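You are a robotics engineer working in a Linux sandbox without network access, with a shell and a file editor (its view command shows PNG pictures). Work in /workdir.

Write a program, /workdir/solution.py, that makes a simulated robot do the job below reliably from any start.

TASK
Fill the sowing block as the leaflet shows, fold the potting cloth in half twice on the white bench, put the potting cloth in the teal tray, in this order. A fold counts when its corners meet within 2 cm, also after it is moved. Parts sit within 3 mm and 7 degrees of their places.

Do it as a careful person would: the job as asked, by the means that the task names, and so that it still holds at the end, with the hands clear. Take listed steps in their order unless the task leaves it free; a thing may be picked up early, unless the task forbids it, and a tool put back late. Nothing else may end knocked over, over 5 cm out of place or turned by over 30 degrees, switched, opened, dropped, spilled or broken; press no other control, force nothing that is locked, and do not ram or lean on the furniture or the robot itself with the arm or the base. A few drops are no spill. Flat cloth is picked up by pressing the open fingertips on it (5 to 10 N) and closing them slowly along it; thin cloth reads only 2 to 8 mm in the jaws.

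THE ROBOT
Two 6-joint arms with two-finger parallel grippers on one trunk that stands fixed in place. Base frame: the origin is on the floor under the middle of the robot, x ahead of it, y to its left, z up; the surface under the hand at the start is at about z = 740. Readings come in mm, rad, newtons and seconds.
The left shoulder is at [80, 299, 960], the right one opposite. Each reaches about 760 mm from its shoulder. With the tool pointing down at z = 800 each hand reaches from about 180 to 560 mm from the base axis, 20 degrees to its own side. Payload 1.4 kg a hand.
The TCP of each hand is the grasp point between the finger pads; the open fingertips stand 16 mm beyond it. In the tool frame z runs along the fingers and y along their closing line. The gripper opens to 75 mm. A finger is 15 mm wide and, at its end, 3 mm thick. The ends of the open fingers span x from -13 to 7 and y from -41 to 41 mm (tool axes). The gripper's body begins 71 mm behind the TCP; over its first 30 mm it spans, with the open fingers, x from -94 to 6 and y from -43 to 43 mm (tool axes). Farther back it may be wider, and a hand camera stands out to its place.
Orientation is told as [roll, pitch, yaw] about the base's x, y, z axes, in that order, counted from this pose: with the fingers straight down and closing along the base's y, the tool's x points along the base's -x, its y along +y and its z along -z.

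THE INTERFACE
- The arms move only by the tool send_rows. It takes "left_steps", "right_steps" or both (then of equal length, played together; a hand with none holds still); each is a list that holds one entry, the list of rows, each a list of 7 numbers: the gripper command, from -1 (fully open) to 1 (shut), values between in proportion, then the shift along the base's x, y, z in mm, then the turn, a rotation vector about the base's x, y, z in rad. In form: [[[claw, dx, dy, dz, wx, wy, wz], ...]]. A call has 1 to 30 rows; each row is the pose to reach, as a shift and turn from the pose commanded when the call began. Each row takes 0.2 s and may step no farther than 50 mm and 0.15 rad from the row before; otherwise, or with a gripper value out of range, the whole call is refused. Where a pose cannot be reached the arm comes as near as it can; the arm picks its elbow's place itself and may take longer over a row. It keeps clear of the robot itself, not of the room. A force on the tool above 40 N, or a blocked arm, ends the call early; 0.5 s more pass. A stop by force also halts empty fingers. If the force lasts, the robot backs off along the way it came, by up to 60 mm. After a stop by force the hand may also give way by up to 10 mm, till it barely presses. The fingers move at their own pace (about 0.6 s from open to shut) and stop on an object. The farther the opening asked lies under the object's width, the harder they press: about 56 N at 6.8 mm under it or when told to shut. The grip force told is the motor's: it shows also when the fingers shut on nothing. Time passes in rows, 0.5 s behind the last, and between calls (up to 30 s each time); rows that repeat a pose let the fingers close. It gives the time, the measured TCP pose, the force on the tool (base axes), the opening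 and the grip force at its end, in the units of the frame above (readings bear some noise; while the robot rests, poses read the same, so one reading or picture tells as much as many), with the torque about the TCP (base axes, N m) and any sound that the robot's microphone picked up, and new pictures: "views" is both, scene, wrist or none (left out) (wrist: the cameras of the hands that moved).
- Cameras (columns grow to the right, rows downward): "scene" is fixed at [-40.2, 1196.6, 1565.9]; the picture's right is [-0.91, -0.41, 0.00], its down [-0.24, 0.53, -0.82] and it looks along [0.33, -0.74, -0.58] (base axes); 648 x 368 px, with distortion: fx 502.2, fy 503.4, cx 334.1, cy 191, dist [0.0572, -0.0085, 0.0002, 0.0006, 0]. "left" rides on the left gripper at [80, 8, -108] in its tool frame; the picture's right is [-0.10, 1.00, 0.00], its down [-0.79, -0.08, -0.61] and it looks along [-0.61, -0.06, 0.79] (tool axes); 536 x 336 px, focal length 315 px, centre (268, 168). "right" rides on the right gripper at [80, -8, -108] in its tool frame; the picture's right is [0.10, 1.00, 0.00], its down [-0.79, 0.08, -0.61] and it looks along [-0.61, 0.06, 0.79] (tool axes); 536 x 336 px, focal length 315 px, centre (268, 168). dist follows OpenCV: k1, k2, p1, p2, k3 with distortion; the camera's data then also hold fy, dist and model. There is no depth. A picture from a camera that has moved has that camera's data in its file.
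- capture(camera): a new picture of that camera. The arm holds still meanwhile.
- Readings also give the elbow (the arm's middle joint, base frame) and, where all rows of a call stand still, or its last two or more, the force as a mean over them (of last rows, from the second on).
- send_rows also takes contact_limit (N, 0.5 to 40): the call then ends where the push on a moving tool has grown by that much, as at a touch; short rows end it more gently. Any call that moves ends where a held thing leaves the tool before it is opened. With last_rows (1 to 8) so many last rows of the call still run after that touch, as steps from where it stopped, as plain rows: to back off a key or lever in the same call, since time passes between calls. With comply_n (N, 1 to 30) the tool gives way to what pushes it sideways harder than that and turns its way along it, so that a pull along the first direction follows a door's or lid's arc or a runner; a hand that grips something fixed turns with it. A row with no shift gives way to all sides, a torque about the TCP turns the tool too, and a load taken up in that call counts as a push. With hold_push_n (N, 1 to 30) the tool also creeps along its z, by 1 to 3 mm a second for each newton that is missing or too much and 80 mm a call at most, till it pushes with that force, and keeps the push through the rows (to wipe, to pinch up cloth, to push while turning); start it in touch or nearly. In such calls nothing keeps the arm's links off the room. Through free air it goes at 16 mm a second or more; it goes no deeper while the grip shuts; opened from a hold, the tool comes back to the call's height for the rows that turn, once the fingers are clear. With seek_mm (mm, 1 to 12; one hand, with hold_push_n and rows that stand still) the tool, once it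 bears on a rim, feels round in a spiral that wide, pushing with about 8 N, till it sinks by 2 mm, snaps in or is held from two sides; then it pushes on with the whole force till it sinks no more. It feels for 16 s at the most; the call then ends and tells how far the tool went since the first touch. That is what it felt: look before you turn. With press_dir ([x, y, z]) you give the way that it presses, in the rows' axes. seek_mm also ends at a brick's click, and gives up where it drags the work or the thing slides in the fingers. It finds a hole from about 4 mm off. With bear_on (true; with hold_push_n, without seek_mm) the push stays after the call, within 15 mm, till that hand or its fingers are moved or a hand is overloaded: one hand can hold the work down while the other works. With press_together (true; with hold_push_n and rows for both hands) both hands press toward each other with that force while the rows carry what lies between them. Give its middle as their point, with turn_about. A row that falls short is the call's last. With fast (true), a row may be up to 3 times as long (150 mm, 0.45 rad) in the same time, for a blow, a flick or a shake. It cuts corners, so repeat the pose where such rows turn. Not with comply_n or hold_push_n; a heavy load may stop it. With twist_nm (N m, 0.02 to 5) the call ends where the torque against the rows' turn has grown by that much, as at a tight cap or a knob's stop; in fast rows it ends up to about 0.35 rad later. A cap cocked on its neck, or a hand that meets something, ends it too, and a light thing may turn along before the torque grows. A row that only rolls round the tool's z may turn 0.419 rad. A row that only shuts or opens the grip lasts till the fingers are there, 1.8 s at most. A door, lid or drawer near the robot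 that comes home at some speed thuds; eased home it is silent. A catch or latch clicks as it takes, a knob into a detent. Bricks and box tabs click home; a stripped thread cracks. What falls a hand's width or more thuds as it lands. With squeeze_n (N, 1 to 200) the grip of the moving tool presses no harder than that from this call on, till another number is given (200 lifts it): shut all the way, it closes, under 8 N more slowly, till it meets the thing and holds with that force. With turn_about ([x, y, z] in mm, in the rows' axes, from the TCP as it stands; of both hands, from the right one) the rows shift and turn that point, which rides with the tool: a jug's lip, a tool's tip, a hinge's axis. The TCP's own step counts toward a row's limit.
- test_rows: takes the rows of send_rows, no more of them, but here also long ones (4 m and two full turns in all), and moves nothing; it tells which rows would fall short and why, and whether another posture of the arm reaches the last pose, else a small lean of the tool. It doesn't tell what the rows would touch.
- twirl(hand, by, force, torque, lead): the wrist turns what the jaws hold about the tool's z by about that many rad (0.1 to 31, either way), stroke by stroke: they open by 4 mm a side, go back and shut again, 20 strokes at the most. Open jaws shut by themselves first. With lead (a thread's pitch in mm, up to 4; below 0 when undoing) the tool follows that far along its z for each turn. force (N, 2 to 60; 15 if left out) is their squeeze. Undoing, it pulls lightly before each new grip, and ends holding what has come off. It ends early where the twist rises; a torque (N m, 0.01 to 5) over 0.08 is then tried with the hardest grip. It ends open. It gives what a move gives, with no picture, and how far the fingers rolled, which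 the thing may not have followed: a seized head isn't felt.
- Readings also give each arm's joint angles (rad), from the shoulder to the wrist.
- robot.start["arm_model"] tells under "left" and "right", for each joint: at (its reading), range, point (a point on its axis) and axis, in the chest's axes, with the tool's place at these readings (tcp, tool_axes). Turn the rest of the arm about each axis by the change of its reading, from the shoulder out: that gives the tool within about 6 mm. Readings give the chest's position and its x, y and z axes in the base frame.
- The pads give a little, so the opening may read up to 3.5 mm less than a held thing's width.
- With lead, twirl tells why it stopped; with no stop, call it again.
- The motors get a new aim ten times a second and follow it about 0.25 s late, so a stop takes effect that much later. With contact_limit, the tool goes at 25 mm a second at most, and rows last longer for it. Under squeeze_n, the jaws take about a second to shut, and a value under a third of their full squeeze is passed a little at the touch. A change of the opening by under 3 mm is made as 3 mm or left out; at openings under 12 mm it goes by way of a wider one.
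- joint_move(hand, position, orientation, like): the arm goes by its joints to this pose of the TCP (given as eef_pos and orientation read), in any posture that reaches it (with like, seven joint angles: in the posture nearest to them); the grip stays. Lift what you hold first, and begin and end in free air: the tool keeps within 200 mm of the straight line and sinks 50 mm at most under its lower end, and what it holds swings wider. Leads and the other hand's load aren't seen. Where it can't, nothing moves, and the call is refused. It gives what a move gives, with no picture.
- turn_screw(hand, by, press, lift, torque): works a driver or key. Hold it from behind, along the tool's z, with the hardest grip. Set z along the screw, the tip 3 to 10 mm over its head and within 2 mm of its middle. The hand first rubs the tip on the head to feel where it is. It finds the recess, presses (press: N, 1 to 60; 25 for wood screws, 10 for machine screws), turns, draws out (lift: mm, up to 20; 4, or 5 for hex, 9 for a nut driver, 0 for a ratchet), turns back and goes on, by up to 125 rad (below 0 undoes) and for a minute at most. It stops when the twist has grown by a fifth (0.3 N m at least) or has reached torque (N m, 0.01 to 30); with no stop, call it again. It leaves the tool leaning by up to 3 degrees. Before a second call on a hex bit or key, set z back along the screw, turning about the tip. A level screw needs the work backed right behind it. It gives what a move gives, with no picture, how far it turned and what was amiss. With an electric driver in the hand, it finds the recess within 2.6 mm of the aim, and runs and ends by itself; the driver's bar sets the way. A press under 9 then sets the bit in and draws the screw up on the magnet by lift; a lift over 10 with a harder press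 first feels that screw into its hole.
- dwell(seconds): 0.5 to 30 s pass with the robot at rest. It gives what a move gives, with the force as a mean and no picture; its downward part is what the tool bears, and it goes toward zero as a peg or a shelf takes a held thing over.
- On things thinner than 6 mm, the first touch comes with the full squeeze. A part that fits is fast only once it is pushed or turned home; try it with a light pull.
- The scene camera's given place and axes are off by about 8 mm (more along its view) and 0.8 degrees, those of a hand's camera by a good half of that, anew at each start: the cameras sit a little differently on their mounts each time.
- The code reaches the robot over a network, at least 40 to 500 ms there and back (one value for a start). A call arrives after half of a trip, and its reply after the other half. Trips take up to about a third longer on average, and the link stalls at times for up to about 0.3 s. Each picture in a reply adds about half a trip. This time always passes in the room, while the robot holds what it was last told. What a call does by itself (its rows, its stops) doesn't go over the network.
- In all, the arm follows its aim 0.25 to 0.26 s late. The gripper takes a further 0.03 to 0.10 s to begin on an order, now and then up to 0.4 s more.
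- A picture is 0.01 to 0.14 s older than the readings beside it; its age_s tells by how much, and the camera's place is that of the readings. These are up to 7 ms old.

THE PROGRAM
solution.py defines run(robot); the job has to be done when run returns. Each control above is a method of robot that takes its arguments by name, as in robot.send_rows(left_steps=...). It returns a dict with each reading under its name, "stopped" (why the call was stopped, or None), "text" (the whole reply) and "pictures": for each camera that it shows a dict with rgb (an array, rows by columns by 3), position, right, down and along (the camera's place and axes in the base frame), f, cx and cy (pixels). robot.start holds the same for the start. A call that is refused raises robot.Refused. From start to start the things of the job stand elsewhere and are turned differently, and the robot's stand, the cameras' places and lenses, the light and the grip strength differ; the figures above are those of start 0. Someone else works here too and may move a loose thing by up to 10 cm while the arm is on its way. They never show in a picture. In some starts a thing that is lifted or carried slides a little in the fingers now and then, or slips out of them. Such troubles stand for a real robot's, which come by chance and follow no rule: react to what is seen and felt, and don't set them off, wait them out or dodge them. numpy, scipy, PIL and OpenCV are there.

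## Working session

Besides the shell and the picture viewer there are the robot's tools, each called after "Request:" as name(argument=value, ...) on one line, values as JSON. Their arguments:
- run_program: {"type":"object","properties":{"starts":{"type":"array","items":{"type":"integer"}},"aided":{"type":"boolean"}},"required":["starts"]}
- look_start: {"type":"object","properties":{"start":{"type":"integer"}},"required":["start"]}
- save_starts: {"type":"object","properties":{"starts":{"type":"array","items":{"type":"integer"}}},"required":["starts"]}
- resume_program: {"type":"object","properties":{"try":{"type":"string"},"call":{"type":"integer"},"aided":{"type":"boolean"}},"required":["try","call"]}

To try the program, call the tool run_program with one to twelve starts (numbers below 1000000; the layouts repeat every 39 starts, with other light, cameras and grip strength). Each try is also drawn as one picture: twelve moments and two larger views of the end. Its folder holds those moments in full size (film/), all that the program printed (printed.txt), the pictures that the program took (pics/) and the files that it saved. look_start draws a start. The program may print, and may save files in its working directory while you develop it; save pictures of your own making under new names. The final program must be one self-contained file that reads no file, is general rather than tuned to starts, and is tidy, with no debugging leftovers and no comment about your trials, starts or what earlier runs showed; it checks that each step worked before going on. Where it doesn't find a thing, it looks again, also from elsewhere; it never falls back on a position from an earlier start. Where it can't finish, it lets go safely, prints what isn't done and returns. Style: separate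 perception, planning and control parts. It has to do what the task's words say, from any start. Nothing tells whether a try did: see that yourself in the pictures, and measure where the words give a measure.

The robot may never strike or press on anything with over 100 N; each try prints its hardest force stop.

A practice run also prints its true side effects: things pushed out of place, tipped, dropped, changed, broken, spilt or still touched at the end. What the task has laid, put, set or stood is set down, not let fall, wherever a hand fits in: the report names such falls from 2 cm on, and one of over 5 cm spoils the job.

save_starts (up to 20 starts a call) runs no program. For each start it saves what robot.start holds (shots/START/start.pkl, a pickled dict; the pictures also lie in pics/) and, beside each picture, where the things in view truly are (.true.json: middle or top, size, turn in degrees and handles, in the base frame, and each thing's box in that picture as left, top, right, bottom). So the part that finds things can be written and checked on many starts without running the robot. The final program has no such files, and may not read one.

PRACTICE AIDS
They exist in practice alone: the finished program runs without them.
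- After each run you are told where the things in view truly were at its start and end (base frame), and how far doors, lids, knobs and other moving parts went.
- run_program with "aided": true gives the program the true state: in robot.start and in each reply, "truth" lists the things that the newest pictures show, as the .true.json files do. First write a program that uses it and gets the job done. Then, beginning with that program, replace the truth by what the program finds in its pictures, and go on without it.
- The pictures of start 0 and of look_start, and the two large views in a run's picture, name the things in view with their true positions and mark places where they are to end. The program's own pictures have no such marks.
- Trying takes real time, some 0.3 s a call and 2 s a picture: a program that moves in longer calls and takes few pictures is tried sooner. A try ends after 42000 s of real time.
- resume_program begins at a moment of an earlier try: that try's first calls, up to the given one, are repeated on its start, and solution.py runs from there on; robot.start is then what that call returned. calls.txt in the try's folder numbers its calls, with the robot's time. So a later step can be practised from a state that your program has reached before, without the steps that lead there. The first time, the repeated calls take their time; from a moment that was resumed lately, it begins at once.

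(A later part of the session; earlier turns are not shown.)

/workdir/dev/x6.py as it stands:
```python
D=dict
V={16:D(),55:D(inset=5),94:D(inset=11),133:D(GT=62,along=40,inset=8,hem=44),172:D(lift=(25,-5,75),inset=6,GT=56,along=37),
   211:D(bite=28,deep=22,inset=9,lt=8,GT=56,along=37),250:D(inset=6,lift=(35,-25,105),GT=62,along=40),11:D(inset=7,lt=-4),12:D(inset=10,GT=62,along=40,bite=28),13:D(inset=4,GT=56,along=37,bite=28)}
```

```bash
cd /workdir; ls; wc -l src/*.py dev/cl.py dev/cw.py dev/x6.py; cat dev/cl.py
```

```text
__pycache__
dev
log.txt
pics
runs
shots
solution.py
src
start0
toy
view
   152 src/00_head.py
   145 src/10_things.py
    90 src/12_parts.py
   318 src/20_see.py
   111 src/25_seeparts.py
    94 src/28_seecloth.py
   135 src/40_plan.py
   161 src/44_grasps.py
   271 src/46_folds.py
   173 src/60_control.py
    38 src/64_press.py
   197 src/70_survey.py
   172 src/74_fill.py
    74 src/76_watch.py
   135 src/78_fold.py
   109 dev/cl.py
    24 dev/cw.py
     3 dev/x6.py
  2402 total
def first_fold(site, rigs, cloth, shifts=(-3, -3), reach=(126, -134), leans=(20, 20)):
    spots = apply(cloth.frame, [[shifts[0], reach[0], 0], [shifts[1], reach[1], 0]])
    fold = Fold(site, rigs, spots, np.array([-1, -1]), (48, 48), cloth.frame[:3, 0], Cloth.OPEN.half)
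    liked = np.r_[max(site.edge + 30, 320), -60, np.array([0, 12, 12, 12, 12, 0, 0, 0, 0, *leans]) * DEG]
    return fold, fold.plan(liked, np.r_[20, 70, np.array([6, 6, 6, 8, 8, 10, 10, 10, 10, 8, 8]) * DEG], 3 * DEG)

def face_tool(tips, angles, facing, gap=0.0):
    """angles: heading of the closing line, lean toward it, tilt; tips: the first finger's."""
    leaning = about(2, angles[..., 0]) @ about(1, -angles[..., 1]); last = about(1, np.pi - angles[..., 2]) if facing else about(1, np.pi) @ about(2, angles[..., 2])
    return Hand.on_tips(tips + leaning[..., 0] * np.asarray(gap)[..., None] / 2, leaning @ about(2, (facing or 1) * np.pi / 2) @ last)

def hands_apart(a, ga, b, gb):
    A, B = Hand.balls(ga)[:-1], Hand.balls(gb)[:-1]
    return room_between((apply(a, A[:, :3]), A[:, 3]), (apply(b, B[:, :3]), B[:, 3]))

class Flip:
    FACINGS = (-1, 1)
    def __init__(s, site, rigs, corner, tube, yaw, v):
        s.site, s.rigs, s.v, s.ends, s.yaw = site, rigs, v, None, yaw
        s.K = frame_at(corner, yaw); s.T = frame_at(tube, yaw); s.width = np.linalg.norm((corner - tube)[:2])
        s.spot = apply(s.T, [v['along'], -v['inset'], 0]); s.up = s.spot + s.K[:3, :3] @ v['lift']; s.low = s.spot + s.K[:3, :3] @ v['down']; s.grip = apply(s.K, [v['bite'], v['side'], 0])
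    def angles(s, values, hand, weights):
        return np.asarray(weights) @ values[..., 9 * hand:9 * hand + 9].reshape(values.shape[:-1] + (3, 3)) + [s.yaw, 0, 0]
    def lifter(s, values):
        """above, near, on the cloth, lifted, lifted, lower, low"""
        v = s.v; a = s.angles(values, 0, [[1, 0, 0]] * 7); k = np.array([0, 0, 0, 1, 1, 1, 1]); a[..., 2] += k * values[..., 19:20]; a[..., 1] += k * values[..., 20:21] * [0, 0, 0, 1, 1, .7, .4]
        return face_tool(np.array([s.spot + 110 * UP, s.spot + 45 * UP, s.spot, s.up, s.up, (s.up + s.low) / 2 + 3 * UP, s.low]), a, -1)
    def take(s, values, corner=(0, 5)):
        """above, near, down, entered, pushing, half way, swept, shut"""
        v = s.v; xl, yl, _ = apply(np.linalg.inv(s.K), s.up); xh = xl - v['hem']; b = v['bite']; g = np.add(corner, [b, v['side']]); r = v['roll']; y = yl + v['left']; z = v['low']; e = v['deep']
        st = np.array([[xh - 15, y - 130, 100, 75, r], [xh - 17, y - 60, 35, 75, r], [xh - 15, y, z + 4, 75, r], [xh + e, y, z + 2, 75, r], [xh + e + 4, yl - 25, z, 60, 50], [(xh + e + 4 + g[0]) / 2 + 3, (yl - 25 + g[1]) / 2, z, 40, 80], [*g, z, 25, 90], [*g, 3, 0, 90]], float)
        k = np.array([1, 1, 1, 1, .7, .3, 0, 0]); yaw, pitch = [values[..., i:i + 1] * (1 - k) + values[..., j:j + 1] * k for i, j in ((9, 21), (10, 22))]
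        axes = about(2, s.yaw + yaw) @ about(1, np.pi - pitch) @ about(2, -st[:, 4] * DEG)
        return Hand.on_tips(apply(s.K, st[:, :3]) - axes[..., 1] * st[:, 3:4] / 2, axes), st[:, 3]
    def carry(s, values, shares, ends=None):
        """shares: 0 start, 1 hang, 2 end"""
        v = s.v; shares = np.asarray(shares, float); w = np.stack([np.interp(shares, [0, 1, 2], e) for e in np.eye(3)], -1); out = []
        H = v['H']; x = values[..., 18:19]; ahead = s.K[:3, 0]; legs = (v['along'] + v['GT'] / 2, v['bite'])
        for hand, (a, y) in enumerate(((s.low, s.width - v['inset'] - v['slack']), (s.grip + 3 * UP, v['side']))):
            base = apply(s.K, [0, y, 0]) + ahead * x; b = base + (H + 20 - legs[hand]) * UP
            c = base + ahead * (185 - legs[hand]) + 8 * UP if ends is None else ends[hand] + 0 * x
            an = s.angles(values, hand, w); an[..., 2] += (1 - hand) * w[:, 0] * values[..., 19:20]; an[..., 1] += (1 - hand) * w[:, 0] * values[..., 20:21] * .4
            out.append(face_tool(w @ np.stack([a + 0 * x, b, c], -2), an, s.FACINGS[hand]))
        return out
    def strains(s, values):
        v = s.v; L, R = s.rigs; carry = s.carry(values, np.linspace(0, 2, 7), s.ends); (take, gaps), lifter = s.take(values), s.lifter(values)
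        sb, jb = s.site.strains(L, lifter, v['GT']); st, jt = s.site.strains(R, take, 20); k = [3, 3, 3, 3, 4, 5, 6, 6]
        (sl, jl), (sr, jr) = [s.site.strains(rig, np.concatenate([c, shifted(c[:, -1:], [-20, 0, 90])], 1), 20) for rig, c in zip(s.rigs, carry)]
        room = lambda a, b: room_between(arm_balls(L.kinematics, a), arm_balls(R.kinematics, b))
        s.parts = dict(lifter=sb, take=st, left=sl, right=sr, r1=(-20 - room(jb[:, k], jt)) / 4, r3=(10 - room(jl, jr)) / 4, hands=np.stack([(12 - hands_apart(lifter[:, k[i]], 4, take[:, i], gaps[i])) / 2 for i in range(1, 6)], 1))
        return np.concatenate([np.maximum(p, 0).reshape(len(values), -1) for p in s.parts.values()], 1)
    def plan(s):
        v = s.v; liked = np.r_[np.array([0, 0, v['lt'], 0, -10, 25, 0, -35, 25, v['yaw'], v['lean'], 0, 0, 10, 10, 0, -30, 10]) * DEG, -45, np.array([30, -15, 5, 45]) * DEG]
        leeway = np.r_[np.array([3, 0.2, 1.5, 15, 20, 20, 15, 15, 15, 8, 3, .1, 15, 20, 15, 10, 10, 12]) * DEG, 25, np.array([12, 12, 10, 5]) * DEG]
        if s.ends is not None:
            free = np.isin(np.arange(23), (6, 7, 8, 15, 16, 17)); liked = np.where(free, liked, s.values); leeway = np.where(free, leeway, leeway / 300)
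        s.values, strain = best_values(lambda x: (s.strains(x), (x - liked) / leeway), [liked], leeway); return strain
    def tell(s):
        s.strains(s.values[None]); return ints(s.values / np.r_[[DEG] * 18, 1, [DEG] * 4]) + ' ' + ' '.join('%s%s=%.1f' % (k, [int(i) for i in np.unravel_index(p.argmax(), p.shape)[1:]], p.max()) for k, p in s.parts.items() if p.max() > .7)

BASE = dict(along=34, inset=8, GT=50, FT=12, lt=0, lift=(30, -15, 90), down=(-5, -3, 35), hem=42, left=22, deep=18, roll=25, low=1, bite=22, side=20, lean=48, yaw=5, slack=8, H=150, goal=(527, -106, 0))
def off(tool): back = tool @ pose_of([0, 0, -25]); return [back, shifted(back, [-5, 0, 25]), shifted(back, [-35, 0, 75])]
def corners(F): return np.array(F.robot.T['potting cloth']['own_corners'])
def flip_for(F, v):
    c = F.cloth; P = apply(np.linalg.inv(c.frame), c.points)
    K = apply(c.frame, [P[0, 0] - 2, P[19, 1] + 2, 0]); T = apply(c.frame, [P[14, 0], P[15, 1], 0])
    flip = Flip(F.watch.site, F.rigs, K, T, heading(c.frame[:3, 1]), v); return flip, flip.plan()
def classic(F, v):
    b = F.body; L, R = b.arms; goal = np.array([*v['goal'][:2], (v['goal'][2] - 90) * DEG])
    for attempt in range(4):
        miss = place_of(F.cloth.frame) - goal
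        if abs(wrap(miss[2])) < 10 * DEG and np.abs(miss[:2]).max() < 18: break
        F.slide(goal, [12, 12, 5 * DEG])
    flip, strain = flip_for(F, v); x = flip.values; say('RESULT plan %.1f' % strain, flip.tell())
    if strain > 3: return
    fmt = lambda P: ' '.join(ints(p).replace(' ', ',') for p in P); rel = lambda fr, idx: fmt(apply(np.linalg.inv(fr), corners(F)[idx]))
    C = corners(F); near = np.argsort(np.linalg.norm(C - flip.K[:3, 3], axis=1)); far = np.sort(near[2:]); near = np.sort(near[:2]); flat = rel(flip.K, near)
    lifter, (take, gaps) = flip.lifter(x), flip.take(x); corner = lambda: apply(np.linalg.inv(flip.K), corners(F)[near])[:, :2].mean(0)
    F.workplace.park(R); b.travel(L, L.rig.joints_for(lifter[0]), v['GT']); b.follow(L, lifter[1:2], 20)
    press = Press(b, {L: lifter[2]}, v['FT']); SHOT('press'); press.pinch(); press.ease(); b.follow(L, [shifted(lifter[2], 12 * UP), lifter[3]], 8, rest=1, touching=True)
    say('RESULT flat', flat, 'lifted', L.gap, rel(flip.K, near))
    if L.gap < 2.1: SHOT('pinched'); return
    b.travel(R, R.rig.joints_for(take[0]), 75); b.follow(R, take[1:3], 15, rest=1); b.settle(R, take[2], Hand.TIP * UP, 1.5, 2); SHOT('beak')
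    b.follow(R, take[3:4], 5, touching=True, rest=1); SHOT('under'); under = rel(flip.K, near)
    b.follow_all({L: lifter[4:5], R: take[4:5]}, 6, {R: gaps[4]}, touching=True); SHOT('push'); push = rel(flip.K, near)
    b.follow_all({L: lifter[5:7], R: take[5:7]}, 6, {R: gaps[6]}, touching=True, rest=1); SHOT('over'); over = rel(flip.K, near)
    def move(arm, a, c, gap, n):
        way = np.array([nudged(a, twist_between(a, c) * k) for k in np.linspace(0, 1, n + 1)[1:]]); b.play({arm: arm.rig.joints_for(way)}, {arm: gap}, rest=1, touching=True)
    move(R, take[6], take[7], 0., 5); b.grip(R, 0.0)
    held = lambda: fmt(apply(np.linalg.inv(R.pose), corners(F)[near]) - [0, 0, 16]); flip.grip = apply(R.goal, Hand.TIP * UP) * [1, 1, 0] + Cloth.TOP * UP
    SHOT('gripped'); say('RESULT under', under, 'push', push, 'over', over, 'grip', R.gap, held())
    if R.gap < 0.7: return
    go = lambda sh, ends=None, **k: b.follow_all(dict(zip(b.arms, flip.carry(x, sh, ends))), 20, **k)
    go([0.15], touching=True, rest=1)
    go(np.linspace(0.3, 1, 6), rest=1); SHOT('hang'); say('RESULT hang', L.gap, R.gap, held(), 'far', rel(flip.K, far))
    def ends():
        E = frame_at(corners(F)[far].mean(0), flip.yaw); k = np.clip(apply(np.linalg.inv(R.pose), corners(F)[near]).mean(0) - [0, 0, 16], -30, 30)
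        return [apply(E, [-v['along'] - v['GT'] / 2, flip.width - v['inset'] - v['slack'], 14]), apply(E, [k[2], k[0], 7])]
    e = flip.ends = ends(); strain = flip.plan(); x = flip.values; say('RESULT replan %.1f' % strain, flip.tell()[14:]); go(np.linspace(1.1, 1.7, 7), e, rest=1); SHOT('in'); mid = rel(flip.K, far)
    e = ends(); go(np.linspace(1.8, 2, 3), e, rest=1); SHOT('laid'); say('RESULT mid', mid, 'laid', L.gap, R.gap, rel(flip.K, near), 'far', rel(flip.K, far))
    b.grip(L, 20.0); b.follow(L, off(L.goal), 10); SHOT('left')
    b.grip(R, 16.0); b.follow(R, off(R.goal), 8)
    E = frame_at(corners(F)[far].mean(0), flip.yaw)
    F.cloth = F.watch.find_cloth(Cloth.PACKET, E @ pose_of([-81, 85, 0])); SHOT('fold')
def vary(F, v):
    def run():
        F.cloth = F.watch.survey(); SHOT('start'); edge = F.watch.edge
        F.fold(first_fold, np.array([max(edge + 180, 460), -40, 0]), [15, 100, 8 * DEG], 12, Cloth.STRIP); classic(F, {**BASE, **v})
    F.run = run
```

```bash
cd /workdir; cat dev/cw.py dev/x6.py dev/devhead.py dev/build.sh dev/lg.sh
```

```text
FARM={16:(309.1,319.4),55:(306.4,332.4),94:(301.1,256.2),133:(279.7,277.1),172:(293.9,264.8),211:(303.7,253.7),250:(324.6,272.0)}
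ints=lambda a:' '.join('%d'%round(v) if v==v else '-' for v in np.ravel(a))
def setup(robot):
    global SHOT
    robot,W=begin(robot); F=Folding(W); T=robot.T; F.robot=robot
    F.number=next((k for k,v in FARM.items() if np.abs(np.array(robot.start['left_eef_pos'][:2])-v).max()<1.5),W.number)
    W.places={p:pose_of([*T[p.name]['centre'][:2],BENCH]) for p in PARTS if p.name in T}; init=Site.__init__
    def site(s,*a):
        init(s,*a); s.boxes['leaflet']=(pose_of([45,60,0])@s.boxes['leaflet'][0],s.boxes['leaflet'][1]); s.boxes['block']=(s.boxes['block'][0],np.r_[Block.HALF,15]); s.boxes.update({p.name:(P,np.array([16,16,80])) for p,P in W.places.items() if P[1,3]<260})
    Site.__init__=site
    def shot(tag):
        W.body.read(robot.dwell(seconds=.5)); robot.capture(camera='scene'); t=T['potting cloth']; C=np.array(t['own_corners']); n=_CLOCK[0]
        if tag in('pinched','hang','laid','gripped','in','beak','under','over','press','push'):
            for a in W.body.arms: robot.capture(camera=a.side)
        say('SHOT',tag,n,' '.join('%d,%d,%d'%tuple(c-[0,0,740]) for c in C),'top',int(t['top_z']-740),'g',W.left.gap,W.right.gap)
        if tag in('start','slid','fold','tray'):
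            c=F.cloth; D=apply(np.linalg.inv(c.frame),C)[:,:2]; kind={Cloth.OPEN:'O',Cloth.STRIP:'S',Cloth.PACKET:'P'}[c.outline]
            d=lambda i,j:np.linalg.norm(C[i]-C[j]); sp=0 if kind=='O' else max(d(0,3),d(1,2)) if kind=='S' else max(d(i,j) for i in range(4) for j in range(4))
            say('RESULT',kind,tag,round(sp),'at',ints(place_of(c.frame)/[1,1,DEG]),'|',' '.join('%d,%d'%tuple(np.round(p)) for p in D)); say('OFFS',kind,' | '.join(map(ints,c.offsets.reshape(4,5))))
    SHOT=shot; return F
def run(robot):
    F=setup(robot); v=dict(V[F.number]); say('RESULT',v); vary(F,v)
    try: F.run()
    except Exception: say('RESULT FAILED',traceback.format_exc()[-300:]); SHOT('end')
D=dict
V={16:D(),55:D(inset=5),94:D(inset=11),133:D(GT=62,along=40,inset=8,hem=44),172:D(lift=(25,-5,75),inset=6,GT=56,along=37),
   211:D(bite=28,deep=22,inset=9,lt=8,GT=56,along=37),250:D(inset=6,lift=(35,-25,105),GT=62,along=40),11:D(inset=7,lt=-4),12:D(inset=10,GT=62,along=40,bite=28),13:D(inset=4,GT=56,along=37,bite=28)}
import pickle, time, traceback
_TXT=open('log.txt','w'); _CLOCK=[0,0]; LIMIT=[1300]
def say(*a): print(f'[{_CLOCK[0]} {_CLOCK[1]:.0f}s]',*a,file=_TXT,flush=True)
np.set_printoptions(precision=2,suppress=True,linewidth=200)
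class Recorder:
    def __init__(s,robot):
        s.robot=robot; s.start=robot.start; s.Refused=robot.Refused; s.f=open('log.pkl','wb'); pickle.dump(('start',{},robot.start),s.f); s.T={}; s.note(robot.start)
    def note(s,r):
        for t in r.get('truth',[]): s.T.setdefault(t['name'],{}).update(t)
    def __getattr__(s,n):
        def call(**k):
            r=getattr(s.robot,n)(**k); pickle.dump((n,k,r),s.f); s.f.flush(); _CLOCK[0]+=1; _CLOCK[1]=r.get('time_s',_CLOCK[1]); s.note(r); s.last=r
            if _CLOCK[1]>LIMIT[0]: LIMIT[0]=1e9; raise TimeoutError('dev limit')
            if r.get('stopped') or (n=='send_rows' and 'out of reach' in r['text']): say('STOP',r['stopped'] or [l[:5]+l[l.find('(row'):] for l in r['text'].split(chr(10)) if 'out of reach' in l])
            return r
        return call
def mark(view,tag,outline=None,pose=None,usable=None,pts=()):
    im=(view.edges**2-8).clip(0,255)
    if usable is not None: im[usable<.5]=im[usable<.5]*[1,.75,1]+[20,0,20]
    im=im.clip(0,255).astype(np.uint8)
    if outline is not None: pts=apply(pose,outline(apply(np.linalg.inv(pose),view.camera[:3,3]))[0])
    for u in (view.project(np.array(pts))+.5 if len(pts) else ()):
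        if 0<=u[0]<im.shape[1] and 0<=u[1]<im.shape[0]: im[int(u[1]),int(u[0])]=(0,255,255)
    cv2.imwrite(f'm{_CLOCK[0]:04d}_{tag}.jpg',np.ascontiguousarray(im[::-1,::-1,::-1]),[1,92])
SHOT=lambda tag:None
#!/bin/bash
# build.sh [experiment.py] : dev build with recorder;  build.sh final : tidy build
cd /workdir
if [ "$1" = final ]; then cat src/*.py | grep -v '# DEV$' > solution.py; else
cat src/*.py dev/devhead.py > dev/lib.py
if [ -n "$1" ]; then (cd dev; cat lib.py cals.py "$@") > solution.py; else cat dev/lib.py dev/devrun.py > solution.py; fi; fi
python3 -m py_compile solution.py
#!/bin/bash
# lg.sh RUN [pattern] : compact logs
for d in /workdir/runs/$1_start*; do echo "== ${d##*_start}"; grep -v settle $d/log.txt | grep -E "${2:-.}" | cut -c1-${3:-170} | sed 's/^\[[0-9]* [0-9]*s\] *//; s/SHOT //; s/; the commanded.*//'; done
```

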